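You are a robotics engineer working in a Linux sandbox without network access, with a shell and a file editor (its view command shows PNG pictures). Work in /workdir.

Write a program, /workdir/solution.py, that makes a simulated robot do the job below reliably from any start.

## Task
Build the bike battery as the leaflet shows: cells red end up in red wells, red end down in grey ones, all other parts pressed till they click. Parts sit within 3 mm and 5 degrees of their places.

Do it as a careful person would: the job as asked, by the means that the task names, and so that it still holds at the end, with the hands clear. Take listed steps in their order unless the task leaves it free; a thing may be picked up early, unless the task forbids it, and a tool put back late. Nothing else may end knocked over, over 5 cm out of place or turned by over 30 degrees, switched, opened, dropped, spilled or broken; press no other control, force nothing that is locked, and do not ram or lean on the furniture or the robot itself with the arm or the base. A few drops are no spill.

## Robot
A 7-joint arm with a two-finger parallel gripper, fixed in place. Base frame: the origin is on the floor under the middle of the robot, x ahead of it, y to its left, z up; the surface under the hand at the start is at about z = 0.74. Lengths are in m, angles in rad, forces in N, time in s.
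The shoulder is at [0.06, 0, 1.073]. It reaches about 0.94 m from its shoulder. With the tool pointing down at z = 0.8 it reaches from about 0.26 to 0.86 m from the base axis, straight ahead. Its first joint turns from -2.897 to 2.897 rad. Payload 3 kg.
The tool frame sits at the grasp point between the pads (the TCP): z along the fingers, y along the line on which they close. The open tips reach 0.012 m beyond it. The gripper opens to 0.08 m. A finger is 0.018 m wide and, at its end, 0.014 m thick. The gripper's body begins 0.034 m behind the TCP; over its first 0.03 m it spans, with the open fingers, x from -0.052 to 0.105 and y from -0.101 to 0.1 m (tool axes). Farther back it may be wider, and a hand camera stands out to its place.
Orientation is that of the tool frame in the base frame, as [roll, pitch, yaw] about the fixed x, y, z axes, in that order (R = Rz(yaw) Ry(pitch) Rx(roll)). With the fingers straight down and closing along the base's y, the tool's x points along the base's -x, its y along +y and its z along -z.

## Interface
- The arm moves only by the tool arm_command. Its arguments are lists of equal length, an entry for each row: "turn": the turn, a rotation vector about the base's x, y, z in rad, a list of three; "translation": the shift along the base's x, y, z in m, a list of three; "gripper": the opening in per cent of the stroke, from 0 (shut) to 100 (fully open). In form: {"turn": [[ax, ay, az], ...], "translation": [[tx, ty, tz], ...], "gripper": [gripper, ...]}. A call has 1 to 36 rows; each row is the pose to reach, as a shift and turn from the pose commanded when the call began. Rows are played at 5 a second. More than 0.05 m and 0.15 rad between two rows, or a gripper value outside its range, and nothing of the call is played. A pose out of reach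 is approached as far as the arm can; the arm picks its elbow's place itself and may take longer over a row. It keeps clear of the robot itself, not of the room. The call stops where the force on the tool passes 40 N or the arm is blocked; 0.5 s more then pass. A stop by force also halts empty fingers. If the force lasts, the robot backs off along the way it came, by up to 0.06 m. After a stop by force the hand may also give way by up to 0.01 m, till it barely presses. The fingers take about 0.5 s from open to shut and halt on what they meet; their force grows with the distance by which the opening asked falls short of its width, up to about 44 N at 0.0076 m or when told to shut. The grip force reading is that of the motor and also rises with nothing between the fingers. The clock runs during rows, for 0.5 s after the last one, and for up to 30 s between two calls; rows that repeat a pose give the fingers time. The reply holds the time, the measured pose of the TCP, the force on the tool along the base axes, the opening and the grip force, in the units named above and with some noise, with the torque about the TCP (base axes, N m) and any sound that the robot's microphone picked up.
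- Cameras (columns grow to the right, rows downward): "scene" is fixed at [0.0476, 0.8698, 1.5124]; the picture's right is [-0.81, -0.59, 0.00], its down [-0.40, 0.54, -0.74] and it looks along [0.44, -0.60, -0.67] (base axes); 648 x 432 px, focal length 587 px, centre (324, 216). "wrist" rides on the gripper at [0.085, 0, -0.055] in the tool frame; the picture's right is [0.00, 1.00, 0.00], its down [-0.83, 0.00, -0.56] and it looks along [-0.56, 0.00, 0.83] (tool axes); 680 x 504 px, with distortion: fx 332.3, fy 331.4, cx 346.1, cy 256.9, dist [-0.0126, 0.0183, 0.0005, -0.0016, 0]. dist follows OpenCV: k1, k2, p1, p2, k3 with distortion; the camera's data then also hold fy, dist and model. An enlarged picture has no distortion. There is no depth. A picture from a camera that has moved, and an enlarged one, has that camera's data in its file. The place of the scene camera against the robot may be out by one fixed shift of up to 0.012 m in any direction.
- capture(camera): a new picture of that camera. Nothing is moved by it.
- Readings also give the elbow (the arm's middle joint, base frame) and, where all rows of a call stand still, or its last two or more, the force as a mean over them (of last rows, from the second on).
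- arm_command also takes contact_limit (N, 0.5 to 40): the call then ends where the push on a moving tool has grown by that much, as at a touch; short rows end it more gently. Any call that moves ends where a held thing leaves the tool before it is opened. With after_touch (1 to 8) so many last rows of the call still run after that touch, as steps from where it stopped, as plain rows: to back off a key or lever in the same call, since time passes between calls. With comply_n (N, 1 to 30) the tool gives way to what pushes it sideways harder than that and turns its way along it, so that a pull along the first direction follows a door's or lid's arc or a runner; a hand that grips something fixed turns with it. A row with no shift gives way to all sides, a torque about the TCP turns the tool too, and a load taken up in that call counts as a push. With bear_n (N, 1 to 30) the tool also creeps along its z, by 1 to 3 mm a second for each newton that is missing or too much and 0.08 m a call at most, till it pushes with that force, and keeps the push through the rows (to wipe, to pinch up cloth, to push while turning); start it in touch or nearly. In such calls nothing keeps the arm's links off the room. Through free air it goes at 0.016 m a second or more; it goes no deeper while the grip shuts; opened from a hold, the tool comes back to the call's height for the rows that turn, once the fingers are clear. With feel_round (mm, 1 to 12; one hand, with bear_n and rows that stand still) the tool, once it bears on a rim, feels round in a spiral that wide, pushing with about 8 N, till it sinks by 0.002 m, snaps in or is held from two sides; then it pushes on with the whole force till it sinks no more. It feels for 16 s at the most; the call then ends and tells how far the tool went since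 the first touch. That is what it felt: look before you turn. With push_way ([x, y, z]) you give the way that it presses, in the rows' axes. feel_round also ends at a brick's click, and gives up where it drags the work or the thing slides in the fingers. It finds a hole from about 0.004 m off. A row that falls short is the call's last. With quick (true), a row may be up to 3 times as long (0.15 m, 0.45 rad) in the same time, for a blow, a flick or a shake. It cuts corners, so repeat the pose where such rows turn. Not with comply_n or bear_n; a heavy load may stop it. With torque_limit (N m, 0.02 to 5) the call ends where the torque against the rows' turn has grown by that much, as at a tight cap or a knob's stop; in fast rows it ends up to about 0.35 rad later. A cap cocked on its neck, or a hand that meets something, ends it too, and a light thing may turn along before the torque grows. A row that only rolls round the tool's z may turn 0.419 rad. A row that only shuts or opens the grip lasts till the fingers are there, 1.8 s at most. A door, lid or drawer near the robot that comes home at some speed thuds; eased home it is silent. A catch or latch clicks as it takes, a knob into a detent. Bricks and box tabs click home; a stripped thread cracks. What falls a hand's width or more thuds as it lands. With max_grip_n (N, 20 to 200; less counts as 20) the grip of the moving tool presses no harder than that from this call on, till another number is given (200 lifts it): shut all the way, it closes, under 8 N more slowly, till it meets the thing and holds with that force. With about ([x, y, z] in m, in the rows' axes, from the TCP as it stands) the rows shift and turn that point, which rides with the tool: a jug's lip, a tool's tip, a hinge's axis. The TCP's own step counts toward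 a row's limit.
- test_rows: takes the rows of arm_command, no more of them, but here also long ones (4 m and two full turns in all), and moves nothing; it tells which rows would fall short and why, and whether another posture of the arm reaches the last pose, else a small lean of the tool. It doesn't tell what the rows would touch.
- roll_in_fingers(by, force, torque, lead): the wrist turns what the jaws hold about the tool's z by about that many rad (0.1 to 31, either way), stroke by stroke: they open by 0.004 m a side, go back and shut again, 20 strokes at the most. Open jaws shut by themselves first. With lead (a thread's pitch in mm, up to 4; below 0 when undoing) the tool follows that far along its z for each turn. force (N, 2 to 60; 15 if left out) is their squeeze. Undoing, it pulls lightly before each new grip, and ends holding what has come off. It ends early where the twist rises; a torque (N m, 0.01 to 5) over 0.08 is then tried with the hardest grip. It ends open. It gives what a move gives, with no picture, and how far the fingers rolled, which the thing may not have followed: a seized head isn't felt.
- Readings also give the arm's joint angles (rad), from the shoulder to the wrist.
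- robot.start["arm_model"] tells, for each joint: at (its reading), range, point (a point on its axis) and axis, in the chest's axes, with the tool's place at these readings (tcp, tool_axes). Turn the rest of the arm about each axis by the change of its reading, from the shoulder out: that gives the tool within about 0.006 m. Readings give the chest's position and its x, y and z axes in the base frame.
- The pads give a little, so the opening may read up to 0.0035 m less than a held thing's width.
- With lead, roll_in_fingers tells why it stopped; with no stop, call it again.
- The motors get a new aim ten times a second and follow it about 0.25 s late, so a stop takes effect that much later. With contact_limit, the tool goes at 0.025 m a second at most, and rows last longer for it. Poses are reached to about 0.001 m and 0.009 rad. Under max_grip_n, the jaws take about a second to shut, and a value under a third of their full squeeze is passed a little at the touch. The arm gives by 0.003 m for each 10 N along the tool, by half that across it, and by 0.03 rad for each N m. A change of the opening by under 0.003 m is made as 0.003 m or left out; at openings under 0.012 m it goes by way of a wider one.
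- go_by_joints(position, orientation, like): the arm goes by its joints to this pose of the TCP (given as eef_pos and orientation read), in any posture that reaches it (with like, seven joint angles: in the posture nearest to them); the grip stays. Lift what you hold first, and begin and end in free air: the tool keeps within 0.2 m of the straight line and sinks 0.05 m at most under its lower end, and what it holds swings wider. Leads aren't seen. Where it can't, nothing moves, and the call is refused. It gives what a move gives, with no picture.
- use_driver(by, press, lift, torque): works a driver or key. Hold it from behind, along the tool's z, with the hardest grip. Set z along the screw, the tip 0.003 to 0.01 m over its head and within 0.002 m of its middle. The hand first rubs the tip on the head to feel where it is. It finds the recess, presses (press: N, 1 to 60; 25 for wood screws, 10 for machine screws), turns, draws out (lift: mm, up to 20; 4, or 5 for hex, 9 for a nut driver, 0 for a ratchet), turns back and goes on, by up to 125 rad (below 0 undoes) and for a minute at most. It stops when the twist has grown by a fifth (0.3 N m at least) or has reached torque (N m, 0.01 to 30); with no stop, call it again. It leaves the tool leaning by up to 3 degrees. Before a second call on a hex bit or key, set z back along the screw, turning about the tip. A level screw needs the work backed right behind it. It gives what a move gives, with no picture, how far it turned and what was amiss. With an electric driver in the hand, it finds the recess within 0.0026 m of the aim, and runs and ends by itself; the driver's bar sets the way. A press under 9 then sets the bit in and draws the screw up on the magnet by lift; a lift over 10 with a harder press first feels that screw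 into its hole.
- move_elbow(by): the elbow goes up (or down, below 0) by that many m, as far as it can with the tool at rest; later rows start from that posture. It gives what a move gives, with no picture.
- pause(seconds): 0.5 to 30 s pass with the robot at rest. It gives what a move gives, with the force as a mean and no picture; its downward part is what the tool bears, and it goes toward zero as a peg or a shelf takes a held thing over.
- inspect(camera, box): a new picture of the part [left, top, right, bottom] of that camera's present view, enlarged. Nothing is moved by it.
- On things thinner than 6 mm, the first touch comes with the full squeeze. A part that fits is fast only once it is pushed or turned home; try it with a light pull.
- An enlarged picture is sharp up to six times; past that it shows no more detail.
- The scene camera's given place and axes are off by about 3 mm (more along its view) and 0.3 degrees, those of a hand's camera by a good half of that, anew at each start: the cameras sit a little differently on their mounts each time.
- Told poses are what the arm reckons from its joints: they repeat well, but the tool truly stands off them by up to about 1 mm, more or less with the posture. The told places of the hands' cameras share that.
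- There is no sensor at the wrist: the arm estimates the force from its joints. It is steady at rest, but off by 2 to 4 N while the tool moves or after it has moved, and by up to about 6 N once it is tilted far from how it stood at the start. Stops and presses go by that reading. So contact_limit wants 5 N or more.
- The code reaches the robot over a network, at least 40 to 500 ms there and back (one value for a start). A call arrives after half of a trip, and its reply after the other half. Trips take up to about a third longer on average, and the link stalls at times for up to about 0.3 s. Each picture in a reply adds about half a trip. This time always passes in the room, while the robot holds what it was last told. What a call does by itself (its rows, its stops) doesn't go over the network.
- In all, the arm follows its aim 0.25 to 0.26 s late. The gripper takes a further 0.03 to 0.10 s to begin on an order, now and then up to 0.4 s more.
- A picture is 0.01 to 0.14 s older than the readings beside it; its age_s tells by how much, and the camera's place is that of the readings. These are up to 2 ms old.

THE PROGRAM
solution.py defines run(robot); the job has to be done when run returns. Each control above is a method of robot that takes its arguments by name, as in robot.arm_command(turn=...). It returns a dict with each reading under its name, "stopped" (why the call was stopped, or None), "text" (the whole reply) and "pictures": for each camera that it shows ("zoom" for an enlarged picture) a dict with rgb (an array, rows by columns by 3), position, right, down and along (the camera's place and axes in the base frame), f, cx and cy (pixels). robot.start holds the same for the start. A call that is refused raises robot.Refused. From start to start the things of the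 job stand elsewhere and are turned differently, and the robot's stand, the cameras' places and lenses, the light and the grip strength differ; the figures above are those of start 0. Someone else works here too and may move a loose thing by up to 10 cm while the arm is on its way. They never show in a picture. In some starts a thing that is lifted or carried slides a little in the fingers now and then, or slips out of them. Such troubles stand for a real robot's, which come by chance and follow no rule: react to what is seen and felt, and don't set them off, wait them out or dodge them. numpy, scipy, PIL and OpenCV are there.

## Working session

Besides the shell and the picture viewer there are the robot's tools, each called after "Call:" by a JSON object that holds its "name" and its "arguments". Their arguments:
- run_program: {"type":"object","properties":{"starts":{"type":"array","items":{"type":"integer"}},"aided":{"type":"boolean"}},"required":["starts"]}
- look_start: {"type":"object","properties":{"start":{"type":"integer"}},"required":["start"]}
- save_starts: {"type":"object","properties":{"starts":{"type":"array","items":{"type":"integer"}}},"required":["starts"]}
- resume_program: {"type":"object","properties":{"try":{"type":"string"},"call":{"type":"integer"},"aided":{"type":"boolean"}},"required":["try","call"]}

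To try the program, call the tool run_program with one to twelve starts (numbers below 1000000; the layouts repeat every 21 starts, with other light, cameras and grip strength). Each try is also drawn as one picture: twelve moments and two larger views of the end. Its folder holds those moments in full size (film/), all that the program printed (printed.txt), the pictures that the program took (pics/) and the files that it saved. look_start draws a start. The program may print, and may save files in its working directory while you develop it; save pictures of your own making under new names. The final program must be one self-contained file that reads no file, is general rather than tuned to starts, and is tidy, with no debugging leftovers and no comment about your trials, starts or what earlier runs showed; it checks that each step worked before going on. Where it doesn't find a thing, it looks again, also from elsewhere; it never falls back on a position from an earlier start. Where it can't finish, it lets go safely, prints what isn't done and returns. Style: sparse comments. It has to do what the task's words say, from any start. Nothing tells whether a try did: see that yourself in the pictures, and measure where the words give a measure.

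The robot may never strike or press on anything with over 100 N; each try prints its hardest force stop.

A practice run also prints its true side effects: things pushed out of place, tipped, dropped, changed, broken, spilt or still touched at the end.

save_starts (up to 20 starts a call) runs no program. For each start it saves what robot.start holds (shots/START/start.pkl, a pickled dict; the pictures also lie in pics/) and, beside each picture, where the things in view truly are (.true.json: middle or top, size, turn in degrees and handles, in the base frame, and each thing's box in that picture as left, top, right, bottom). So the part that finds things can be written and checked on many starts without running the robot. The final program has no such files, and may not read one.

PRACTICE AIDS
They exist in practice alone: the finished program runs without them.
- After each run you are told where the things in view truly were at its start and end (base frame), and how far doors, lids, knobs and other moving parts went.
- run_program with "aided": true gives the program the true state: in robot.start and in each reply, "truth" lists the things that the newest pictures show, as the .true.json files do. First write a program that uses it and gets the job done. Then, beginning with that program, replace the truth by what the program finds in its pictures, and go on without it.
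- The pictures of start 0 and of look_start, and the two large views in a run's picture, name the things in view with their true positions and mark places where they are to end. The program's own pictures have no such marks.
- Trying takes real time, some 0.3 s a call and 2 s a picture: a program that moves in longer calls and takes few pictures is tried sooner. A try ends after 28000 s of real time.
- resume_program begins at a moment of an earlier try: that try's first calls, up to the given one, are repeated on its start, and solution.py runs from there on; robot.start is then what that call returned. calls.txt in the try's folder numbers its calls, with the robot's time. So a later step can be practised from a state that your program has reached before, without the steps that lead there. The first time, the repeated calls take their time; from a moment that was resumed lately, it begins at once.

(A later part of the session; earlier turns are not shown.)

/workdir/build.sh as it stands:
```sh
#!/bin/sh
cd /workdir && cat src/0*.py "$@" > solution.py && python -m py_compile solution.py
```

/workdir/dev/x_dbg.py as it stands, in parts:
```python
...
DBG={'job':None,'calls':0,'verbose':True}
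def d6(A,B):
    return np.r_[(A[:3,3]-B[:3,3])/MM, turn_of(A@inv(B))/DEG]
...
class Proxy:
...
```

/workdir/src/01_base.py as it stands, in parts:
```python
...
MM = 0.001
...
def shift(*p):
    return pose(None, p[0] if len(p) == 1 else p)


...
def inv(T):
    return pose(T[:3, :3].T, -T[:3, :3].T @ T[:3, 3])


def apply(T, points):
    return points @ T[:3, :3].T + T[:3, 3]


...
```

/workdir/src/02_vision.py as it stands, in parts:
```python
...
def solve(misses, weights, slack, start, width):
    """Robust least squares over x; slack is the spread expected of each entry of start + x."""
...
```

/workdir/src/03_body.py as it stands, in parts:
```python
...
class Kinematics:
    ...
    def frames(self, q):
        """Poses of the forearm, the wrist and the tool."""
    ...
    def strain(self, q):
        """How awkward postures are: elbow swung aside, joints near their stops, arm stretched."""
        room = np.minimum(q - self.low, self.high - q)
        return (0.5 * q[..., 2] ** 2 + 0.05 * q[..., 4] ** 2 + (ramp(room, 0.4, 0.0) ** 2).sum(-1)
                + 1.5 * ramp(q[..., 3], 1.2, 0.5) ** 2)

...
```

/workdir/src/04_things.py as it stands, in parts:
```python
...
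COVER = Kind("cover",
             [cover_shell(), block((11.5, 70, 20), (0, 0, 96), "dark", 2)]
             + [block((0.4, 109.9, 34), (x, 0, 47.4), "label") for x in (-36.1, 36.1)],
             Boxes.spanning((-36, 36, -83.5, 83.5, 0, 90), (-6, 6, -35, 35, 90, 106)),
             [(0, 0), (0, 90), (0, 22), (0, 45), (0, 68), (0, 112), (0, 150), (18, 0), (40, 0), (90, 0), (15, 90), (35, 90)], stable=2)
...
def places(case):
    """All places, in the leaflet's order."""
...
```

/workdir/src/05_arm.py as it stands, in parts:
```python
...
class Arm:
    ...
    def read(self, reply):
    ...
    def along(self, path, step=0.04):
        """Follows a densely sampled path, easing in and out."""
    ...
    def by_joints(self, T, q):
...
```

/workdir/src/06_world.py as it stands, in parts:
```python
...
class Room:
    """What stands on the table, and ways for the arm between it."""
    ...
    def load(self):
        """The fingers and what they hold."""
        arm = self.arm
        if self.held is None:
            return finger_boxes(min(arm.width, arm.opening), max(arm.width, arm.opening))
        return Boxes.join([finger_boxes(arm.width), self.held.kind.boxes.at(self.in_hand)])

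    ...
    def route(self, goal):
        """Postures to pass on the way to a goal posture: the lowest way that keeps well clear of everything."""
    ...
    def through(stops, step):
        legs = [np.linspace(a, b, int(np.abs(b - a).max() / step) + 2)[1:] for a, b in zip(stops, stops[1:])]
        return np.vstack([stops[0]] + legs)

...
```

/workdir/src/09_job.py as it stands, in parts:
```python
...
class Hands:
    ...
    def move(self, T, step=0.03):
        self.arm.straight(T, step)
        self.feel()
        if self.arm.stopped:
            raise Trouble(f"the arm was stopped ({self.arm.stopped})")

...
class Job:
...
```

```bash
cd /workdir && cat src/03_body* src/04_things*; ls runs/033_start44 | head -30
```

```text
# ---------------------------------------------------------------- the robot's body

class Boxes:
    """Turned boxes, each with the margin that it wants round it."""

    def __init__(self, middle, axes, half, margin):
        self.middle, self.axes, self.half, self.margin = middle, axes, half, margin

    @staticmethod
    def spanning(*spans, margin=0.0):
        """From (x0, x1, y0, y1, z0, z1) in mm."""
        s = np.array(spans, float).reshape(-1, 3, 2) * MM
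        return Boxes(s.mean(2), np.tile(np.eye(3), (len(s), 1, 1)), np.abs(s[..., 1] - s[..., 0]) / 2,
                     np.full(len(s), margin * MM))

    @staticmethod
    def join(many):
        many = list(many) or [Boxes.spanning()]
        return Boxes(*(np.concatenate([getattr(b, k) for b in many]) for k in ("middle", "axes", "half", "margin")))

    def some(self, which):
        return Boxes(self.middle[which], self.axes[which], self.half[which], self.margin[which])

    def at(self, poses):
        T = np.reshape(poses, (-1, 4, 4))
        middle = np.einsum("nij,kj->nki", T[:, :3, :3], self.middle) + T[:, None, :3, 3]
        return Boxes(middle.reshape(-1, 3), (T[:, None, :3, :3] @ self.axes).reshape(-1, 3, 3),
                     np.tile(self.half, (len(T), 1)), np.tile(self.margin, len(T)))

    def corners(self):
        signs = np.array(list(itertools.product((-1, 1), repeat=3)))
        return self.middle[:, None] + (signs * self.half[:, None]) @ self.axes.swapaxes(1, 2)

    def lowest(self):
        return self.middle[:, 2] - (np.abs(self.axes[:, 2]) * self.half).sum(1)

    def highest(self):
        return self.middle[:, 2] + (np.abs(self.axes[:, 2]) * self.half).sum(1)

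    def distance(self, points):
        local = np.einsum("nkj,kji->nki", points[:, None] - self.middle, self.axes)
        return np.linalg.norm(np.maximum(np.abs(local) - self.half, 0), axis=2)

    def gaps(self, other, enough=0.04):
        """For each box, a lower bound of its distance from the other boxes, less the margins."""
        result = np.full(len(self.middle), enough)
        margins = self.margin[:, None] + other.margin
        bound = other.distance(self.middle) - np.linalg.norm(self.half, axis=1)[:, None] - margins
        i, j = np.nonzero(bound < enough)
        if len(i):
            a, b = self.axes[i].swapaxes(1, 2), other.axes[j].swapaxes(1, 2)
            ways = np.concatenate([a, b, np.cross(a[:, :, None], b[:, None]).reshape(-1, 9, 3)], 1)
            length = np.linalg.norm(ways, axis=2)
            gap = (np.abs(ways @ (self.middle[i] - other.middle[j])[..., None])
                   - np.abs(ways @ self.axes[i]) @ self.half[i, :, None]
                   - np.abs(ways @ other.axes[j]) @ other.half[j, :, None])[..., 0]
            gap = np.where(length > 1e-3, gap / np.maximum(length, 1e-3), -1).max(1)
            np.minimum.at(result, i, gap - margins[i, j])
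        return result


STROKE = 0.08
MOUNT = frame(np.array([-0.827, 0, -0.562]), [-0.562, 0, 0.827], [0.085, 0, -0.055])
PALM = Boxes.join([
    Boxes.spanning((-22, 22, -102, 102, -65, -35), (-32, 32, -102, 102, -105, -65), (-53, -20, -15, 15, -85, -46),
                   (30, 80, -6, 6, -102, -70), margin=3),
    Boxes.spanning((-14, 14, -15, 15, -28, 1), margin=3).at(MOUNT @ shift(0, 0, 0.002)),
    Boxes.spanning((-47, 47, -47, 47, -160, -100), (-36, 36, -105, 105, -160, -105), margin=5)])
WRIST = Boxes.spanning((-140, 20, -50, 50, -85, 55), (-50, 52, -50, 50, -30, 30), margin=8)
FOREARM = Boxes.spanning((-55, 55, -60, 130, -200, 25), (-28, 28, -60, 130, 25, 55), (-60, 60, -60, 60, -420, -200), margin=10)


def finger_boxes(low, high=None):
    """The room that the fingers take at an opening, or between two openings."""
    a, b = low / 2 / MM, (low if high is None else high) / 2 / MM
    steps = ((7.5, 0, 15, -8, 12), (9.5, 0, 15, -8, 9.5), (10.5, 3, 21, -16, -8), (12, 8, 27, -36, -16))
    return Boxes.spanning(*[(-x, x, s * (a + y0), s * (b + y1), z0, z1) for s in (-1, 1) for x, y0, y1, z0, z1 in steps],
                          margin=0.5)


def finger_solids(opening):
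    w = opening / 2 / MM
    tip = [(x, y, z) for x in (-10, 10) for y in (-1.5, 16) for z in (-9, 11.5)]
    shank = [(x, y, z) for x in (-12, 12) for y, z in ((6, -8), (16, -8), (28, -24), (28, -40), (10, -40), (10, -24))]
    return [Solid((np.array(p) + (0, w, 0)) * (1, s, 1) * MM) for s in (-1, 1) for p in (tip, shank)]


def spins(axis, angles):
    i, j = (axis + 1) % 3, (axis + 2) % 3
    R = np.zeros(np.shape(angles) + (3, 3))
    R[..., axis, axis] = 1
    R[..., i, i] = R[..., j, j] = np.cos(angles)
    R[..., j, i] = np.sin(angles)
    R[..., i, j] = -R[..., j, i]
    return R


class Kinematics:
    """Forward and inverse kinematics of the arm, with its lengths taken from the robot's own model."""

    def __init__(self, start):
        model = start["arm_model"]
        self.low, self.high = np.array(model["range"]).T
        T, points = np.eye(4), []
        for at, point, axis in zip(model["at"], np.array(model["point"]), np.array(model["axis"])):
            points.append(apply(T, point))
            T = T @ shift(point) @ turn(-at * unit(axis)) @ shift(-point)
        flat = np.array([1, 0, 1])
        self.shoulder = points[0] + np.round(start["chest position"], 3)
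        self.upper = (points[3] - points[1]) * flat
        self.fore = (points[5] - points[3]) * flat
        self.hand = (apply(T, np.array(model["tcp"])) - points[5]) * flat

    def frames(self, q):
        """Poses of the forearm, the wrist and the tool."""
        q = np.reshape(q, (-1, 7))
        R3 = spins(2, q[:, 0]) @ spins(1, q[:, 1]) @ spins(2, q[:, 2])
        R4 = R3 @ spins(1, q[:, 3])
        R5 = R4 @ spins(2, q[:, 4])
        R6 = R5 @ spins(1, q[:, 5])
        wrist = self.shoulder + R3 @ self.upper + R4 @ self.fore
        out = np.tile(np.eye(4), (3, len(q), 1, 1))
        out[:, :, :3, :3] = R5, R6, R6 @ spins(2, q[:, 6])
        out[:, :, :3, 3] = wrist, wrist, wrist + R6 @ self.hand
        return out

    def postures(self, T, q7):
        """The postures for these angles of the last joint, each with the number of its angle."""
        R6 = T[..., :3, :3] @ spins(2, -q7)
        back = self.shoulder - T[..., :3, 3] + R6 @ self.hand
        a, b = np.linalg.norm(self.upper), np.linalg.norm(self.fore)
        bend = ((back * back).sum(1) - a * a - b * b) / (2 * a * b)
        straight = np.arctan2(*self.upper[[0, 2]]) - np.arctan2(*self.fore[[0, 2]])
        q4 = straight + np.arccos(np.clip(bend, -1, 1))
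        v4 = -(spins(1, -q4) @ self.upper + self.fore)
        v6 = np.einsum("nji,nj->ni", R6, back)
        ratio = v4[:, 2] / np.hypot(v6[:, 0], v6[:, 2])
        ok = (np.abs(bend) < 0.992) & (np.abs(ratio) < 1)
        R6, q4, q7, v4, v6, ratio = (np.concatenate([v[ok]] * 2) for v in (R6, q4, q7, v4, v6, ratio))
        q6 = np.repeat([1, -1], ok.sum()) * np.arccos(ratio) - np.arctan2(v6[:, 0], v6[:, 2])
        v5 = np.einsum("nij,nj->ni", spins(1, q6), v6)
        q5 = np.arctan2(v4[:, 1], v4[:, 0]) - np.arctan2(v5[:, 1], v5[:, 0])
        R3 = R6 @ spins(1, -q6) @ spins(2, -q5) @ spins(1, -q4)
        q = np.concatenate([np.stack([np.arctan2(s * R3[:, 1, 2], s * R3[:, 0, 2]), s * np.arccos(R3[:, 2, 2].clip(-1, 1)),
                                      np.arctan2(s * R3[:, 2, 1], -s * R3[:, 2, 0]), q4, q5, q6, q7], 1) for s in (1, -1)])
        centre = (self.low + self.high) / 2
        q = (q - centre + np.pi) % (2 * np.pi) + centre - np.pi
        fits = np.all((q > self.low + 0.07) & (q < self.high - 0.07), 1) & (np.abs(q[:, 2]) < 1.5)
        return q[fits], np.tile(np.flatnonzero(ok), 4)[fits]

    def strain(self, q):
        """How awkward postures are: elbow swung aside, joints near their stops, arm stretched."""
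        room = np.minimum(q - self.low, self.high - q)
        return (0.5 * q[..., 2] ** 2 + 0.05 * q[..., 4] ** 2 + (ramp(room, 0.4, 0.0) ** 2).sum(-1)
                + 1.5 * ramp(q[..., 3], 1.2, 0.5) ** 2)

    def solve(self, T, near=None):
        """The easiest posture for a pose, or the one nearest to a given posture. None if there is none."""
        def cost(q):
            return self.strain(q) if near is None else ((q - near) ** 2).sum(1) + 0.1 * self.strain(q)

        q = self.postures(T, np.arange(self.low[6], self.high[6], 0.04))[0]
        if not len(q):
            return None
        q = np.vstack([q, self.postures(T, q[cost(q).argmin(), 6] + np.linspace(-0.04, 0.04, 21))[0]])
        return q[cost(q).argmin()]

    def follows(self, q, poses):
        """Through how many of the poses the arm gets from a posture without a jump."""
        for count, T in enumerate(poses):
            q, last = self.solve(T, q), q
            if q is None or np.abs(q - last).max() > 0.7:
                return count
        return len(poses)

    def solve_all(self, poses):
        """Roughly the easiest posture for each pose; nan where there is none."""
        angles = np.arange(self.low[6], self.high[6], 0.08)
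        best = np.full((len(poses), 7), np.nan)
        for first in range(0, len(poses), 200):
            some = poses[first:first + 200]
            q, number = self.postures(np.repeat(some, len(angles), 0), np.tile(angles, len(some)))
            order = np.argsort(self.strain(q))
            found, place = np.unique(number[order] // len(angles), return_index=True)
            best[first + found] = q[order[place]]
        return best


# ---------------------------------------------------------------- the things (sizes in mm)

class Kind:
    """A sort of thing: its shape, and the (pitch, roll) in degrees at which it can lie or lean, the stable ones first."""

    def __init__(self, name, solids, boxes, rests=((0, 0),), round_=False, stable=1, sign=None):
        self.name, self.solids, self.boxes, self.round = name, solids, boxes, round_
        self.points = np.vstack([s.points for s in solids])
        self.middle = (self.points.min(0) + self.points.max(0)) / 2
        self.radius = np.linalg.norm(self.points - self.middle, axis=1).max()
        self.grain = max(3 * MM, self.radius / 18)
        self.rests = [self.resting(turn(X * pitch * DEG) @ turn(Y * roll * DEG)) for pitch, roll in rests]
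        self.stable = self.rests[:stable]
        self.marks = {}
        chance = np.random.default_rng(0)
        for solid in solids:
            if solid.colour not in (None, "any"):
                points = solid.middle + 0.85 * (chance.uniform(solid.points.min(0), solid.points.max(0), (200, 3)) - solid.middle)
                points = points[solid.depth(points) > 0][:30]
                self.marks[solid.colour] = np.vstack([self.marks.get(solid.colour, points[:0]), points])
        self.colour = next(iter(self.marks))
        self.sign = sign or self.colour

    def showing(self, colour, eye):
        """Which of a colour's marks an eye, given in the thing's axes, sees on that colour."""
        entries = np.array([solid.cuts(eye, self.marks[colour], 0) for solid in self.solids])
        return np.array([solid.colour == colour for solid in self.solids])[entries.argmin(0)]

    def resting(self, R, height=0.0):
        """The pose, turned by R, in which it lies at that height with its middle over the origin."""
        return shift(*-apply(R, self.middle)[:2], height - apply(R, self.points)[:, 2].min()) @ R


def cover_shell():
    points = block((71.9, 166.7, 100), (0, 0, 39.9), rounded=5.5).points
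    points[:, 2] = np.maximum(points[:, 2], 0)
    return Solid(points, "dark")


# The case's axes: x across, y towards the charging socket, z up from the table.
BENCH = (-0.207, -0.687, 0), (0.52, 0.66, 0.11)
WELLS = [((2 * row - 1) * 19, (column - 2) * 26, (row + column) % 2 == 0) for column in range(5) for row in (1, 0)]
CASE = Kind("case",
            [drum([(24.06, 21), (24.06, 38)], [(x, y)], "red" if red else None) for x, y, red in WELLS]
            + [block((57, 17.5, 16), (0, -79, 20))],
            Boxes.spanning((-62, 62, -150, 126, 0, 4), (-50, 50, -138, 114, 0, 11), (-33, 33, -92, 68, 0, 19),
                           (-31, 31, -64, 64, 0, 38), (-29, 29, -88, -70, 0, 28), (-17, 17, -121, -109, 0, 28),
                           (-7, 7, 84, 98, 0, 24)))
RIMS = [Solid(s.points) for s in CASE.solids] + [drum([(22.85, 37.95), (22.85, 38)], [(x, y)], "rim") for x, y, _ in WELLS]
LANDMARKS = RIMS[:10] + RIMS[11:] + [block((57.1, 17.1, 16.2), (0, -78.95, 20.1), "white"),
                                     block((124, 277.3, 3.6), (0, -11.45, 1.8), "any"),
                                     block((100, 252, 11), (0, -12, 5.5)), block((34, 12, 16), (0, -115, 20))]
CELL = Kind("cell",
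            [drum([(15.8, -32.4), (18.1, -31.3), (18.1, 18.2)], colour="teal"),
             drum([(18.3, 18.2), (18.3, 30.7), (15.8, 31.9)], colour="red"),
             drum([(14.3, -32.5), (14.3, -32.2)], colour="any"), drum([(7.9, 31.7), (7.9, 32.5)], colour="any")],
            Boxes.spanning((-9, 9, -5.5, 5.5, -32.5, 32.5), (-5.5, 5.5, -9, 9, -32.5, 32.5)),
            [(0, a) for a in (0, 90, 180, 27, 52, 70, 110, 128, 153)], True, 3)
BRIDGE = Kind("bridge",
              [drum([(24.4, 0), (24.4, 6.2)], [(0, y)], "orange") for y in (-19, 19)]
              + [drum([(24.4, 6.2), (24.4, 9.9), (23.6, 10.3)], [(0, -19), (0, 19)], "orange"),
                 block((17.6, 11.9, 14), (0, 0, 16.05), "orange", 1.2)],
              Boxes.spanning((-12, 12, -26, 26, 0, 10), (-8, 8, -31, 31, 0, 10), (-9, 9, -6, 6, 10, 23.1)),
              [(0, 0), (0, 104), (180, 0), (152, 0), (0, 85), (0, 135), (0, 35), (25, 0), (55, 0), (30, 100)], stable=3)
BOARD = Kind("control board",
             [block((1.5, 50, 42), (0, 0, 34.9), "board"), block((10, 50, 14), (0, 0, 7), "board")]
             + [block((4.25, 47.9, 18.9), (x, 0, 45.4), "steel", 0.4) for x in (-2.87, 2.87)],
             Boxes.spanning((-5, 5, -25, 25, 0, 56)),
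             [(0, 0), (0, 90), (90, 0), (0, 180), (0, 65), (0, 115), (0, 30), (0, 150), (30, 90), (60, 90)], stable=2, sign="green")
BOARD_BAND = Kind("green band", [block((1.5, 50, 22), (0, 0, 25), "green")], Boxes.spanning((-1, 1, -25, 25, 14, 36)),
                  list(itertools.product((0, 22, -22, 45, -45), (90, 68, 45))))
FUSE = Kind("fuse",
            [block((9, 29.2, 21), (0, 0, 10.5), "yellow", 1.2)] + [block((1, 8, 12.5), (0, y, -6.25), "metal") for y in (-8, 8)],
            Boxes.spanning((-4.5, 4.5, -14.6, 14.6, 0, 21), (-0.5, 0.5, -12, 12, -12.5, 0)),
            [(0, 90), (90, 0), (0, 180), (0, 0), (0, 55), (0, 125), (35, 90)])
CAP = Kind("socket cap", [drum([(19.9, 0), (19.9, 16.3), (17.5, 17.6)], colour="blue")],
           Boxes.spanning((-10, 10, -6, 6, 0, 17.6), (-6, 6, -10, 10, 0, 17.6)),
           [(0, 0), (0, 90), (0, 45)], True, 2)
COVER = Kind("cover",
             [cover_shell(), block((11.5, 70, 20), (0, 0, 96), "dark", 2)]
             + [block((0.4, 109.9, 34), (x, 0, 47.4), "label") for x in (-36.1, 36.1)],
             Boxes.spanning((-36, 36, -83.5, 83.5, 0, 90), (-6, 6, -35, 35, 90, 106)),
             [(0, 0), (0, 90), (0, 22), (0, 45), (0, 68), (0, 112), (0, 150), (18, 0), (40, 0), (90, 0), (15, 90), (35, 90)], stable=2)
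COVER_WALLS = Boxes.spanning((-36, -33, -83, 83, 0, 90), (33, 36, -83, 83, 0, 90), (-36, 36, -83, 83, 87, 90))
TRAY = Kind("tray", [block((84, 232, 24), (0, 0, 12), "white")], Boxes.spanning((-42, 42, -116, 116, 0, 24), margin=0.5))
STAND = Kind("board stand",
             [block((107, 70, 8), (0, 0, 4), "wood")]
             + [block(size, (x + s * dx, s * dy, 15)) for x in (-31.5, 31.5) for s in (-1, 1)
                for size, dx, dy in (((6, 64, 14), 9, 0), ((24, 6, 14), 0, 29))],
             Boxes.spanning((-53.5, 53.5, -35, 35, 0, 8), (19.5, 43.5, -32, 32, 8, 22), (-43.5, -19.5, -32, 32, 8, 22)))
LEAFLET = Kind("leaflet", [block((2, 420, 306), (1, 0, 153), "paper")],
               Boxes.join([Boxes.spanning((0, 150, -210, 210, -60, 45), margin=0.5),
                           Boxes.spanning((0, 150, -210, 210, 50, 306), margin=6)]),
               [(0, 27.3)])
FURNITURE = (LEAFLET, TRAY, STAND)
SOCKETS = {(CELL, TRAY): 4, (CELL, CASE): 13.5, (BOARD, STAND): 8, (FUSE, STAND): 8}


class Place:
    """Where a part belongs, with the heights over that where it hovers, enters its seat and is surely inside."""

    def __init__(self, name, kind, T, lift, entry, play):
        self.name, self.kind, self.T = name, kind, T
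        self.lift, self.entry, self.play = lift * MM, entry * MM, play * MM
        self.thing = None

    def fill(self, thing):
        thing.T, thing.placed, self.thing = self.T, True, thing


def places(case):
    """All places, in the leaflet's order."""
    def at(x, y, z, R=turn(Z * np.pi / 2)):
        return case @ shift(np.array([x, y, z]) * MM) @ R

    return [*(Place("a cell, red end up", CELL, at(x, y, 46), 70, 26, 12) for x, y, red in WELLS if red),
            *(Place("a cell, red end down", CELL, at(x, y, 46, turn(X * np.pi)), 70, 26, 12) for x, y, red in WELLS if not red),
            *(Place("a bridge", BRIDGE, at(0, y, 73.2), 25, 6, 3.3) for x, y, _ in WELLS if x > 0),
            Place("the control board", BOARD, at(0, -79, 14), 30, 14, 7),
            Place("the fuse", FUSE, at(0, -115, 28), 25, 12.5, 7.5),
            Place("the socket cap", CAP, at(0, 91, 13), 25, 11, 4.5),
            Place("the cover", COVER, at(0, -12, 13.6, np.eye(4)), 92, 80, 5.5)]


def facing(thing, place):
    """1 for a thing that stands the way up that a place wants, -1 if it is upside down, 0 if it lies."""
    return round(thing.T[2, 2] * place.T[2, 2])


class Thing:
    def __init__(self, kind, T):
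        self.kind, self.T = kind, T
        self.placed = False
        self.level = False

    def boxes(self):
        return self.kind.boxes.at(self.T)

    def middle(self):
        return apply(self.T, self.kind.middle)


calls.txt
ck111.pkl
ck139.pkl
ck168.pkl
ck189.pkl
ck211.pkl
ck232.pkl
ck256.pkl
ck277.pkl
ck315.pkl
ck348.pkl
ck377.pkl
ck403.pkl
ck42.pkl
ck429.pkl
ck454.pkl
ck508.pkl
ck529.pkl
ck545.pkl
ck571.pkl
ck592.pkl
ck63.pkl
ck654.pkl
ck686.pkl
ck89.pkl
film
film.png
fits.pkl
log.txt
pics
```

```bash
cd /workdir && cat dev/p6.py && cat dev/off.py && tail -32 runs/033_start44/calls.txt | cut -c1-220
```

```text
exec(open('/workdir/dev/end.py').read().split("if __name__")[0])
def sim(job,limit=12,only=None):
    B=job.eyes.case
    def shift_thing(thing,place,park=False):
        cost,here,there=job.planner.move(thing,place,park=park)
        if not np.isfinite(cost): return False
        note('plan',thing.kind.name+('/park' if park else ''),cost,here,there)
        thing.T=there.fall@there.T; print("      tipped",round(apart(there.fall,np.eye(4))[1]/DEG)) if there.fall[2,2]<0.99 else 0; thing.level=True
        if there.home: place.fill(thing)
        else: print('      ->',apply(inv(B),thing.middle())/MM,thing.T[2,:3])
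        return True
    job.shift_thing=shift_thing
    job.hands.slide=lambda t,h,th:setattr(t,'T',th.T)
    for p in only or job.places:
        for _ in range(limit):
            if p.thing: break
            job.advance(p)
if __name__=='__main__':
  print({k.name:len(g) for k,g in GRIPS.items()})
  for a in sys.argv[1:]:
    run,*n=a.split(':'); run=run.replace('.','_start'); n=int(n[0]) if n else lastck(run); job=load(run,n)
    V=views_of(run,job,n-24,n)[-8:]; job.eyes.tour=lambda o=0:[]; job.eyes.survey(V); t0=time.time()
    try: sim(job)
    except Trouble as e: print('TROUBLE',e)
    print(a,f'{time.time()-t0:.0f}s')
import glob,sys
for f in sorted(glob.glob('/workdir/src/0*.py'))+['/workdir/dev/x_dbg.py']: exec(compile(open(f).read(),f,'exec'))
sys.path.insert(0,'/workdir/dev'); from tile import tile
class NoRobot: start=None; Refused=Exception
def load(run,n): return restore(NoRobot(),f'/workdir/runs/{run}/ck{n}.pkl')
683 1306.2 s capture
684 1323.7 s arm_command
685 1327.5 s arm_command
686 1329.3 s go_by_joints
687 1331.8 s go_by_joints
688 1333.4 s go_by_joints
689 1333.7 s capture
690 1335.4 s arm_command
691 1335.7 s inspect
692 1337.2 s arm_command
693 1339.3 s arm_command
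694 1340.9 s arm_command
695 1342.6 s arm_command
696 1342.9 s inspect
697 1350.0 s arm_command
698 1351.5 s arm_command
699 1353.2 s arm_command
700 1353.5 s inspect
701 1355.9 s arm_command
702 1356.3 s inspect
703 1358.6 s arm_command
704 1358.9 s inspect
705 1361.8 s arm_command
706 1362.1 s inspect
707 1364.4 s arm_command
708 1364.8 s inspect
709 1366.9 s arm_command
710 1367.2 s inspect
711 1374.7 s arm_command
712 1376.3 s arm_command
713 1377.9 s arm_command
714 1379.5 s arm_command
```

View /workdir/runs/033_start44/film.png

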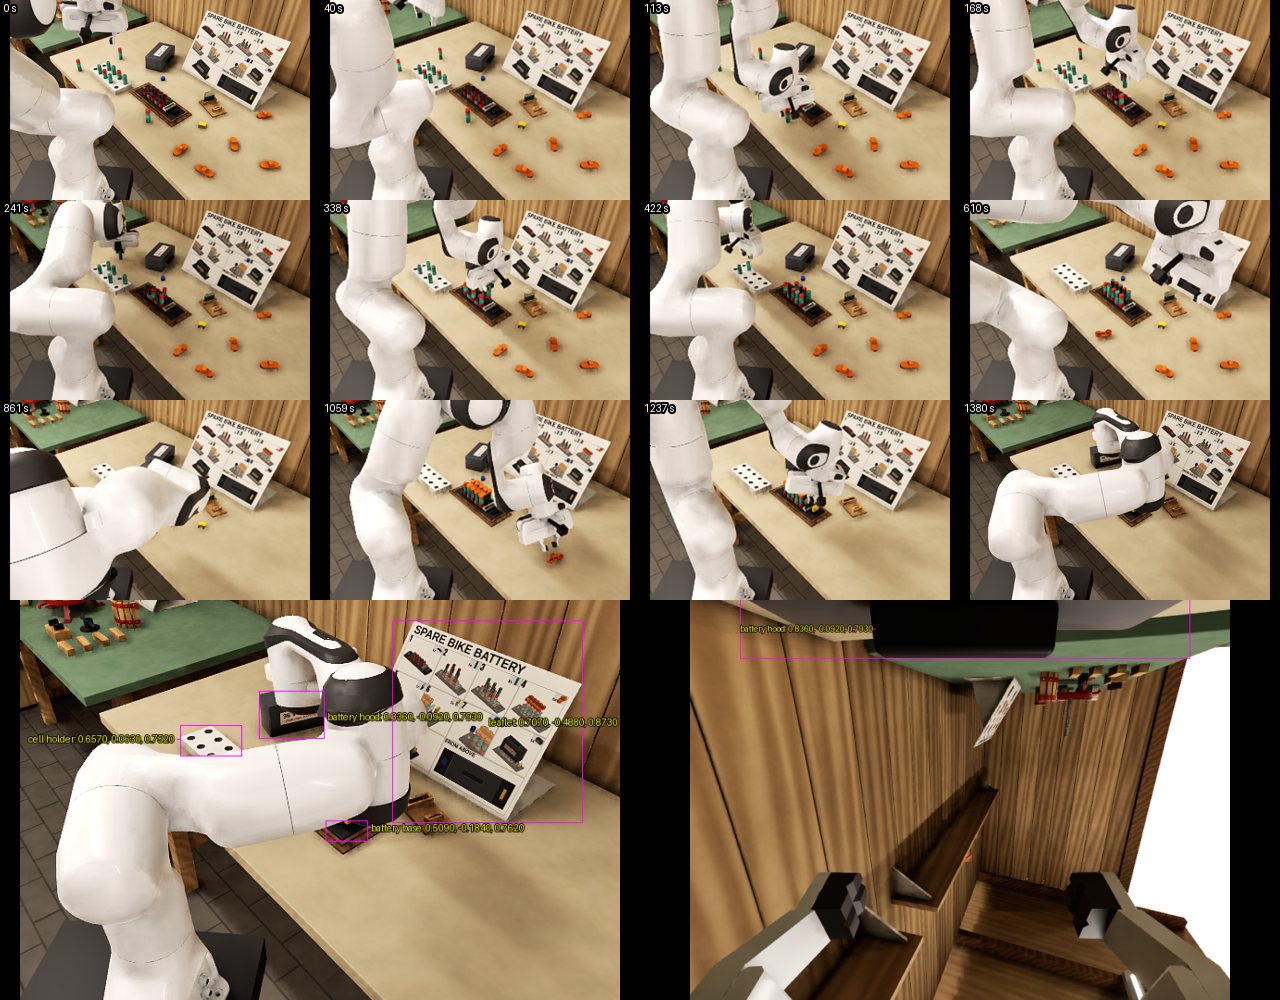

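```bash
cd /workdir && export OMP_NUM_THREADS=1 OPENBLAS_NUM_THREADS=1 && ls runs/033_start44/pics | tail -8 && cat runs/033_start44/pics/$(ls runs/033_start44/pics | grep json | tail -1) | head -c 1200; cat > dev/q1.py <<'E'
exec(open('/workdir/dev/end.py').read().split("if __name__")[0])
job=load('033_start44',686); room=job.room; kin=room.kin; arm=job.arm
cover=[t for t in room.things if t.kind is COVER][0]
cost,here,there=job.planner.move(cover,job.places[-1])
print(cost,'here q',here.q,'there q',there.q, kin.strain(here.q), kin.strain(there.q))
print(there.tool, apply(inv(job.eyes.case),there.T[:3,3])/MM)
room.held=cover; room.in_hand=inv(here.grip.T); arm.width=0.07
T=shift(0,0,0.045)@here.tool; arm.q=kin.solve(T,here.q); arm.T=T
above=shift(0,0,0.03)@there.tool; q=kin.solve(above,there.q); print(arm.q,q)
stops=room.route(q); print(np.array(stops) if stops is not None else None)
E
python dev/q1.py
```

```text
761_zoom.json
761_zoom.png
763_zoom.json
763_zoom.png
765_zoom.json
765_zoom.png
767_zoom.json
767_zoom.png
{"position": [0.7708, -0.1318, 0.8981], "right": [-0.5001, 0.866, -0.001], "down": [-0.2877, -0.1651, 0.9434], "along": [0.8168, 0.472, 0.3317], "f": 332.8, "cx": 344.2, "cy": 258.4, "age_s": 0.104}5.760325616001805 here q [-0.39  1.21  0.13  0.91  0.17  1.03  1.47] there q [-0.26  0.9   0.03  1.54  2.07  0.85 -2.53] 0.2749349608899307 0.21397620132936931
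[[-0.22 -0.5   0.84  0.84]
 [-0.13  0.87  0.48 -0.09]
 [-0.97  0.   -0.26  0.84]
 [ 0.    0.    0.    1.  ]] [167.21 282.84   0.  ]
[-0.4   1.12  0.13  0.96  0.17  1.07  1.48] [-0.25  0.83  0.03  1.57  2.05  0.83 -2.49]
[[-0.4   1.12  0.13  0.96  0.17  1.07  1.48]
 [-0.4   1.04  0.13  0.98  0.16  1.13  1.5 ]
 [-0.24  0.71  0.02  1.63  2.    0.8  -2.4 ]
 [-0.25  0.83  0.03  1.57  2.05  0.83 -2.49]]
```

```bash
cd /workdir && for r in runs/02[789]_*; do echo "$(basename $r) $(grep -c go_by_joints $r/calls.txt) $(tail -1 $r/calls.txt)"; done; grep -h "go_by_joints" runs/029_start44/log.txt | head -40 | cut -c1-200; grep -l "no clear way\|did not reach" runs/*/log.txt
```

```text
027_start29 45 526 824.1 s arm_command
027_start30 27 503 721.3 s arm_command
027_start31 36 526 724.3 s arm_command
027_start32 57 642 1050.5 s arm_command
027_start33 45 550 778.0 s arm_command
027_start34 48 568 1024.6 s arm_command
027_start35 51 611 1114.6 s arm_command
028_start36 33 570 947.0 s arm_command
028_start37 42 596 1011.0 s arm_command
028_start38 33 542 856.4 s arm_command
028_start39 57 569 800.9 s arm_command
028_start40 30 613 988.0 s arm_command
028_start42 33 570 992.7 s arm_command
028_start43 33 541 742.9 s arm_command
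029_start44 39 518 884.9 s arm_command
029_start45 42 597 864.1 s arm_command
029_start46 39 532 767.0 s arm_command
029_start47 27 544 827.3 s arm_command
029_start48 69 600 872.9 s arm_command
029_start49 45 572 997.9 s arm_command
029_start50 57 604 920.1 s arm_command
    [25] go_by_joints {} at [-118.08 -140.05  360.  ] F [ 0.6  0.8 -1.6] w 80.0 | 
    [26] go_by_joints {} at [-118.58 -140.12  359.9 ] F [ 0.  -1.2  0. ] w 80.0 | 
    [27] go_by_joints {} at [-118.58 -140.12  359.9 ] F [-0.1 -1.3  0. ] w 80.0 | 
    [33] go_by_joints {} at [  76.91 -342.74  342.1 ] F [-0.8 -0.7  0. ] w 80.0 | 
    [34] go_by_joints {} at [  76.7  -342.95  342.3 ] F [2.  1.8 0.6] w 80.0 | 
    [35] go_by_joints {} at [  76.7  -342.95  342.4 ] F [1.8 1.6 0.6] w 80.0 | 
    [106] go_by_joints {} at [ 68.54 391.99 127.83] F [0.2 0.4 1.3] w 34.2 | 
    [107] go_by_joints {} at [ 69.04 391.92 128.93] F [ 0.5 -0.9 -2.6] w 34.2 | 
    [108] go_by_joints {} at [ 69.32 392.48 103.43] F [ 1.  -0.3  1. ] w 34.2 | 
    [121] go_by_joints {} at [ 18.71  25.83 165.93] F [ 1.5  0.2 -2.2] w 18.2 | 
    [122] go_by_joints {} at [ 18.78  25.9  165.13] F [ 0.4  2.4 -3.7] w 18.2 | 
    [123] go_by_joints {} at [ 19.    26.11 133.73] F [ 1.7 -0.1 -1.2] w 18.2 | 
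    [134] go_by_joints {} at [-147.58  432.03  127.53] F [ 0.2 -0.6 -1.1] w 34.2 | 
    [135] go_by_joints {} at [-146.94  431.68  127.43] F [ 1.5  1.2 -0.8] w 34.2 | 
    [136] go_by_joints {} at [-146.52  431.68  102.33] F [ 1.2  1.4 -0.6] w 34.2 | 
    [147] go_by_joints {} at [-18.1   51.26 166.73] F [ 1.2 -1.6 -2.6] w 18.2 | 
    [148] go_by_joints {} at [-18.73  51.33 166.23] F [ 1.   2.  -1.8] w 18.2 | 
    [149] go_by_joints {} at [-19.02  51.47 134.03] F [ 1.8 -0.9 -0.9] w 18.2 | 
    [159] go_by_joints {} at [-48.02 170.58 127.13] F [ 0.8 -1.4 -1.4] w 34.2 | 
    [160] go_by_joints {} at [-46.96 170.93 126.63] F [ 1.2 -0.2 -0.9] w 34.2 | 
    [161] go_by_joints {} at [-46.89 171.   106.63] F [ 1.4 -1.5 -0.1] w 34.2 | 
    [290] go_by_joints {} at [  59.23 -366.59  127.43] F [ 1.7  0.8 -2.8] w 28.2 | 
    [291] go_by_joints {} at [  59.01 -366.09  127.43] F [ 0.6 -0.1 -2.4] w 28.2 | 
    [292] go_by_joints {} at [  59.01 -365.81  102.43] F [ 2.2  1.4 -0.9] w 28.2 | 
    [302] go_by_joints {} at [  0.06 -25.84 139.33] F [ 1.7  0.  -2. ] w 10.9 | 
    [303] go_by_joints {} at [  0.27 -25.49 139.13] F [ 1.3  0.1 -1.3] w 10.9 | 
    [304] go_by_joints {} at [  0.34 -25.84 122.43] F [ 2.2 -0.2 -1.2] w 10.9 | 
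    [344] go_by_joints {} at [ 268.4  -357.91  128.23] F [-0.5 -0.9 -2.5] w 28.2 | 
    [345] go_by_joints {} at [ 268.54 -357.48  129.23] F [ 0.7 -0.2 -1.6] w 28.2 | 
    [346] go_by_joints {} at [ 268.61 -357.13  104.63] F [ 1.2  0.7 -1.9] w 28.2 | 
    [443] go_by_joints {} at [104.22 106.06 105.43] F [ 1.   0.2 -0.8] w 35.8 | 
    [444] go_by_joints {} at [104.29 106.28 103.83] F [ 0.1  0.5 -0.7] w 35.8 | 
    [445] go_by_joints {} at [104.22 106.35 103.73] F [ 0.1  0.5 -0.7] w 35.8 | 
    [469] go_by_joints {} at [243.38 172.59 128.33] F [ 3.3 -1.1 -3.3] w 80.0 | 
    [470] go_by_joints {} at [242.89 172.38 128.23] F [ 4.4 -1.2 -2.1] w 80.0 | 
    [471] go_by_joints {} at [242.96 171.89 103.83] F [ 2.  -1.5 -1.8] w 80.0 | 
    [484] go_by_joints {} at [151.91 261.86 221.33] F [ 1.5 -1.3 -3.8] w 70.1 | 
    [485] go_by_joints {} at [152.83 262.64 221.13] F [ 2.5 -2.9 -3.7] w 70.1 | 
    [486] go_by_joints {} at [152.47 262.   133.03] F [ 2.7 -1.5 -3.9] w 70.1 | 
runs/017_start5/log.txt
runs/019_start19/log.txt
runs/031_start29/log.txt
runs/033_start44/log.txt
```

```bash
cd /workdir && grep -n "no clear way\|did not reach" -B12 runs/033_start44/log.txt | head -60 | cut -c1-200
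```

```text
242-  [452] seated [ 0.11  0.06 -0.2  -0.19  0.02  0.33] [ 0.4 -0.6  1.6]
243-[454] t=822 PLAN a bridge 15.6 w62 t45o8>t31o8 home=False from [-167.5  -126.98   23.05]
244-    [456] arm_command {} at [-194.36 -196.66  156.33] F [ 0.7 -0.9 -1.1] w 79.0 | out of reach, approached as far as the arm can: row 11 (row 11: the arm would meet the robot's body; short by 0.01
245-    [457] go_by_joints {} at [-194.43 -197.29  165.33] F [0.7 1.  0.2] w 79.0 | 
246-    [459] go_by_joints {} at [-194.57 -197.15  165.23] F [0.7 1.  0.3] w 79.0 | 
247-    [460] go_by_joints {} at [-186.12 -160.6   154.33] F [-0.2 -0.7 -0.8] w 79.0 | 
248-    [461] go_by_joints {} at [-185.56 -161.03  104.23] F [ 2.  -0.9  1.2] w 79.0 | 
249-  [462] wide bridge moved [-0.07 -0.51 -0.03  0.   -0.   -1.33] share 0.85 like 0.88
250-  [464] close bridge moved [0.23 0.24 0.23 0.   0.   1.1 ] share 1.00 like 0.79
251-  [466] down [-0.14 -0.62  0.37 -0.05  0.07 -0.11]
252-  [469] grip 61.4 44.8
253-  [471] hand moved [-0.03  0.15 -0.24  0.04  0.07 -0.05] share 0.98 like 0.82
254:Setback: no clear way to a pose.
255-  [473] hand moved [-0.    0.15 -0.26  0.05  0.07 -0.05] share 0.98 like 0.80
256-    [474] arm_command {} at [ -43.41 -369.82  191.93] F [ 1.5 -0.1  0.8] w 61.4 | out of reach, approached as far as the arm can: row 22 (row 22: joint 1, 5 at its end (1 is at the shoulder); shor
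257-    [475] go_by_joints {} at [ -43.48 -369.47  191.93] F [ 2.   0.  -1.5] w 61.4 | 
258-    [477] go_by_joints {} at [ -43.4  -369.4   191.93] F [ 2.   0.  -1.5] w 61.4 | 
259:Setback: the arm did not reach a pose.
--
374-  [678] press [ 0.1  0.  -1.5] [-0.83  0.01 21.39] 1
375-  [679] seated [-0.07  0.5   0.62 -0.07 -0.3  -0.26] [ 1.4  2.1 -2. ]
376-  [686] review [0.82 0.87 0.79 0.84 0.82  nan 1.   0.96 0.94  nan  nan 1.   1.    nan 0.64 0.54 0.98 0.9 ]
377-[686] t=1306 PLAN the cover 5.8 w70 t15o5>t75o5 home=False from [193.17 275.51  36.3 ]
378-    [689] go_by_joints {} at [198.83 147.49 179.23] F [ 3.8 -1.1 -1.8] w 80.0 | 
379-    [690] go_by_joints {} at [198.83 148.48 178.93] F [ 1.9  0.5 -4.2] w 80.0 | 
380-    [691] go_by_joints {} at [242.62 172.27 104.33] F [ 1.7  1.1 -2. ] w 80.0 | 
381-  [692] wide cover moved [-0.06 -0.8   0.09  0.   -0.   -0.11] share 0.97 like 0.85
382-  [694] close cover moved [-0.21  0.33 -0.09 -0.    0.    0.02] share 1.00 like 0.87
383-  [696] down [-0.15 -0.04  0.13  0.11 -0.06  0.22]
384-  [697] grip 70.1 45.2
385-  [699] hand moved [-0.24 -0.   -0.07  0.04 -0.01  0.01] share 0.96 like 0.75
386:Setback: no clear way to a pose.
387-  [703] hand moved [-0.06 -0.04  0.12  0.03 -0.01 -0.01] share 1.00 like 0.36
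388:Setback: no clear way to a pose.
389-  [705] hand moved [-0.06 -0.05  0.12  0.03 -0.01 -0.02] share 0.99 like 0.37
390:Setback: no clear way to a pose.
391-  [707] hand moved [-0.06 -0.07  0.12  0.03 -0.01 -0.03] share 0.99 like 0.37
392:Setback: no clear way to a pose.
--
398-    elif any(self.shift_thing(thing, place) for thing in strays or things):
399-         ~~~^^^^^^^^^^^^^^^^^^^^^^^^^^^^^^^^^^^^^^^^^^^^^^^^^^^^^^^^^^^^^^
400-  File "solution.py", line 2105, in <genexpr>
401-    elif any(self.shift_thing(thing, place) for thing in strays or things):
402-             ~~~~~~~~~~~~~~~~^^^^^^^^^^^^^^
403-  File "solution.py", line 2132, in shift_thing
404-    hands.hover(there, place.lift if there.home else 0.03)
405-    ~~~~~~~~~~~^^^^^^^^^^^^^^^^^^^^^^^^^^^^^^^^^^^^^^^^^^^
406-  File "solution.py", line 1912, in hover
407-    room.travel(above, room.kin.solve(above, hold.q))
408-    ~~~~~~~~~~~^^^^^^^^^^^^^^^^^^^^^^^^^^^^^^^^^^^^^^
409-  File "solution.py", line 949, in travel
410:    raise Trouble("no clear way to a pose")
411:<run_path>.Trouble: no clear way to a pose
--
425-  File "solution.py", line 2147, in retry
426-    return action()
427-  File "solution.py", line 2155, in recover
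428-    self.hands.let_go()
429-    ~~~~~~~~~~~~~~~~~^^
430-  File "solution.py", line 2041, in let_go
```

```bash
cd /workdir && cat > dev/x7.py <<'E'
def run(robot):
    job=DBG['job']=Job(Proxy(robot)); arm=job.arm; kin=arm.kin
    A=np.array([-0.4,1.04,0.13,0.98,0.16,1.13,1.5]); B=np.array([-0.24,0.71,0.02,1.63,2.,0.8,-2.4])
    up=lambda q:kin.solve(shift(-0.1,0,0.14)@kin.frames(q)[2,0],q)
    A,B=up(A),up(B); F=lambda q:kin.frames(q)[2,0]
    print('A',A,'B',B)
    print(arm.by_joints(F(A),A),arm.q)
    path=list(kin.frames(Room.through([arm.q,B],0.02))[2]); path[0]=arm.aim
    print('along',arm.along(path),arm.q,arm.reply['elbow'])
    for by in (0.1,0.4,0.4):
        arm.read(robot.move_elbow(by=by)); print('elbow',by,arm.q,arm.reply['elbow'],d6(arm.T,F(B)),arm.reply['time'],arm.reply['text'][-150:])
    print(arm.by_joints(F(A),A),arm.q,arm.reply['time'])
    print(arm.by_joints(F(B),B),arm.q,arm.reply['time'])
    print(arm.by_joints(F(A),A),arm.q,arm.reply['time'])
    Q=Room.through([arm.q,B],0.02)
    for part in np.array_split(np.arange(len(Q)),4):
        path=[arm.aim]+list(kin.frames(Q[part])[2]); ok=arm.along(path); print('part',ok,arm.q-Q[part[-1]],arm.reply['elbow'])
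        arm.read(robot.move_elbow(by=0.3)); print('   elbow',arm.q-Q[part[-1]],arm.reply['elbow'],arm.reply['time'])
E
./build.sh dev/x_dbg.py dev/x7.py
```

```text
(no output)
```

Call:
{"name": "run_program", "arguments": {"starts": [44]}}

```text
start 44: the program ran to its end; ended at 47 s after 17 calls; force stops 0; side effects: none; picture: runs/034_start44/film.png
truly, at the start (base frame, m): battery cell middle [0.719, 0.233, 0.772], turned 35.0 degrees; battery cell middle [0.851, 0.054, 0.772], turned -84.0 degrees; battery cell middle [0.674, 0.114, 0.776], turned -62.0 degrees; battery cell middle [0.708, 0.079, 0.776], turned -25.0 degrees; battery cell middle [0.64, 0.08, 0.776], turned 12.0 degrees; battery cell middle [0.673, 0.046, 0.776], turned 49.0 degrees; battery cell middle [0.606, 0.047, 0.776], turned 86.0 degrees; battery cell middle [0.639, 0.013, 0.776], turned 123.0 degrees; battery cell middle [0.39, -0.153, 0.772], turned 144.0 degrees; battery cell middle [0.605, -0.021, 0.776], turned -163.0 degrees; cell bridge middle [0.467, -0.614, 0.751], turned -163.0 degrees; cell bridge middle [0.254, -0.285, 0.751], turned 49.0 degrees; cell bridge middle [0.3, -0.476, 0.751], turned 89.0 degrees; cell bridge middle [0.217, -0.584, 0.751], turned 7.0 degrees; cell bridge middle [0.172, -0.367, 0.751], turned -29.0 degrees; control board middle [0.528, -0.395, 0.776], turned -149.0 degrees
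truly, at the end (base frame, m): battery cell middle [0.851, 0.054, 0.772], turned -84.0 degrees; battery cell middle [0.674, 0.114, 0.776], turned -62.0 degrees; battery cell middle [0.708, 0.079, 0.776], turned -25.0 degrees; battery cell middle [0.64, 0.08, 0.776], turned 12.0 degrees; battery cell middle [0.673, 0.046, 0.776], turned 49.0 degrees; battery cell middle [0.606, 0.047, 0.776], turned 86.0 degrees; battery cell middle [0.639, 0.013, 0.776], turned 123.0 degrees; battery cell middle [0.39, -0.153, 0.772], turned 144.0 degrees; battery cell middle [0.605, -0.021, 0.776], turned -163.0 degrees; cell bridge middle [0.467, -0.614, 0.751], turned -163.0 degrees; cell bridge middle [0.254, -0.285, 0.751], turned 49.0 degrees; cell bridge middle [0.3, -0.476, 0.751], turned 89.0 degrees; cell bridge middle [0.217, -0.584, 0.751], turned 7.0 degrees; cell bridge middle [0.172, -0.367, 0.751], turned -29.0 degrees; control board middle [0.528, -0.395, 0.776], turned -149.0 degrees; plug-in fuse middle [0.386, -0.364, 0.744], turned 166.0 degrees
A [-0.48  0.5   0.13  1.54  0.22  1.12  1.44] B [-0.25  0.22 -0.01  2.04  1.9   0.8  -2.28]
    [1] go_by_joints {} at [ 716.5 -213.2 1010. ] F [1.3 1.  0.1] w 80.0 | 
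True [-0.46  0.5   0.1   1.54  0.23  1.12  1.43]
along True [-1.02  0.32  0.83  2.02  1.79  0.63 -2.34] [0.191, -0.0969, 1.356]
elbow 0.1 [-0.8   0.26  0.58  2.03  1.84  0.7  -2.32] [0.196, -0.075, 1.3599] [-0.07  0.11 -0.22  0.06 -0.15  0.17] 11.2 ch, approached as far as the arm can: row 1
chest position: [-0.0001, -0.0001, 1.0731]
chest axes: [[1.0, 0.0, 0.0], [0.0, 1.0, 0.0], [0.0, 0.0, 1.0]]
elbow 0.4 [-0.8   0.26  0.58  2.03  1.84  0.7  -2.32] [0.1959, -0.075, 1.361] [-0.07  0.01 -0.22  0.06 -0.15  0.17] 12.3 ch, approached as far as the arm can: row 1
chest position: [-0.0001, -0.0001, 1.0731]
chest axes: [[1.0, 0.0, 0.0], [0.0, 1.0, 0.0], [0.0, 0.0, 1.0]]
elbow 0.4 [-0.8   0.26  0.58  2.03  1.84  0.7  -2.32] [0.1959, -0.075, 1.3599] [-0.07  0.01 -0.22  0.06 -0.15  0.17] 13.4 ch, approached as far as the arm can: row 1
chest position: [-0.0001, -0.0001, 1.0731]
chest axes: [[1.0, 0.0, 0.0], [0.0, 1.0, 0.0], [0.0, 0.0, 1.0]]
    [4] go_by_joints {} at [ 716.  -212.6 1010. ] F [ 1.6 -1.  -1.3] w 80.0 | 
True [-0.44  0.49  0.08  1.55  0.24  1.12  1.42] 19.4
    [5] go_by_joints {} at [ 734.7  -93.9 1074. ] F [1.4 0.7 2.3] w 80.0 | 
True [-0.27  0.22  0.    2.04  1.9   0.81 -2.27] 25.4
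    [6] go_by_joints {} at [ 715.4 -212.6 1009.9] F [ 1.8  0.4 -0.4] w 80.0 | 
True [-0.44  0.49  0.08  1.54  0.25  1.12  1.42] 31.4
part True [-0.2   0.02  0.24  0.01 -0.12 -0.04  0.06] [0.2441, -0.0963, 1.3249]
   elbow [-0.2   0.02  0.24  0.   -0.12 -0.04  0.06] [0.2441, -0.0963, 1.3249] 35.2
part True [-0.45  0.05  0.52  0.02 -0.19 -0.13  0.08] [0.223, -0.1038, 1.3359]
   elbow [-0.45  0.05  0.52  0.02 -0.19 -0.13  0.08] [0.223, -0.1038, 1.3359] 38.7
part True [-0.63  0.08  0.72  0.01 -0.19 -0.18  0.03] [0.206, -0.1039, 1.3459]
   elbow [-0.37  0.03  0.42  0.   -0.09 -0.09  0.01] [0.2131, -0.0779, 1.351] 42.7
part True [-0.44  0.03  0.47 -0.01 -0.05 -0.09 -0.04] [0.1979, -0.0659, 1.362]
   elbow [-0.44  0.03  0.47 -0.01 -0.05 -0.08 -0.03] [0.1979, -0.0659, 1.362] 46.4
```

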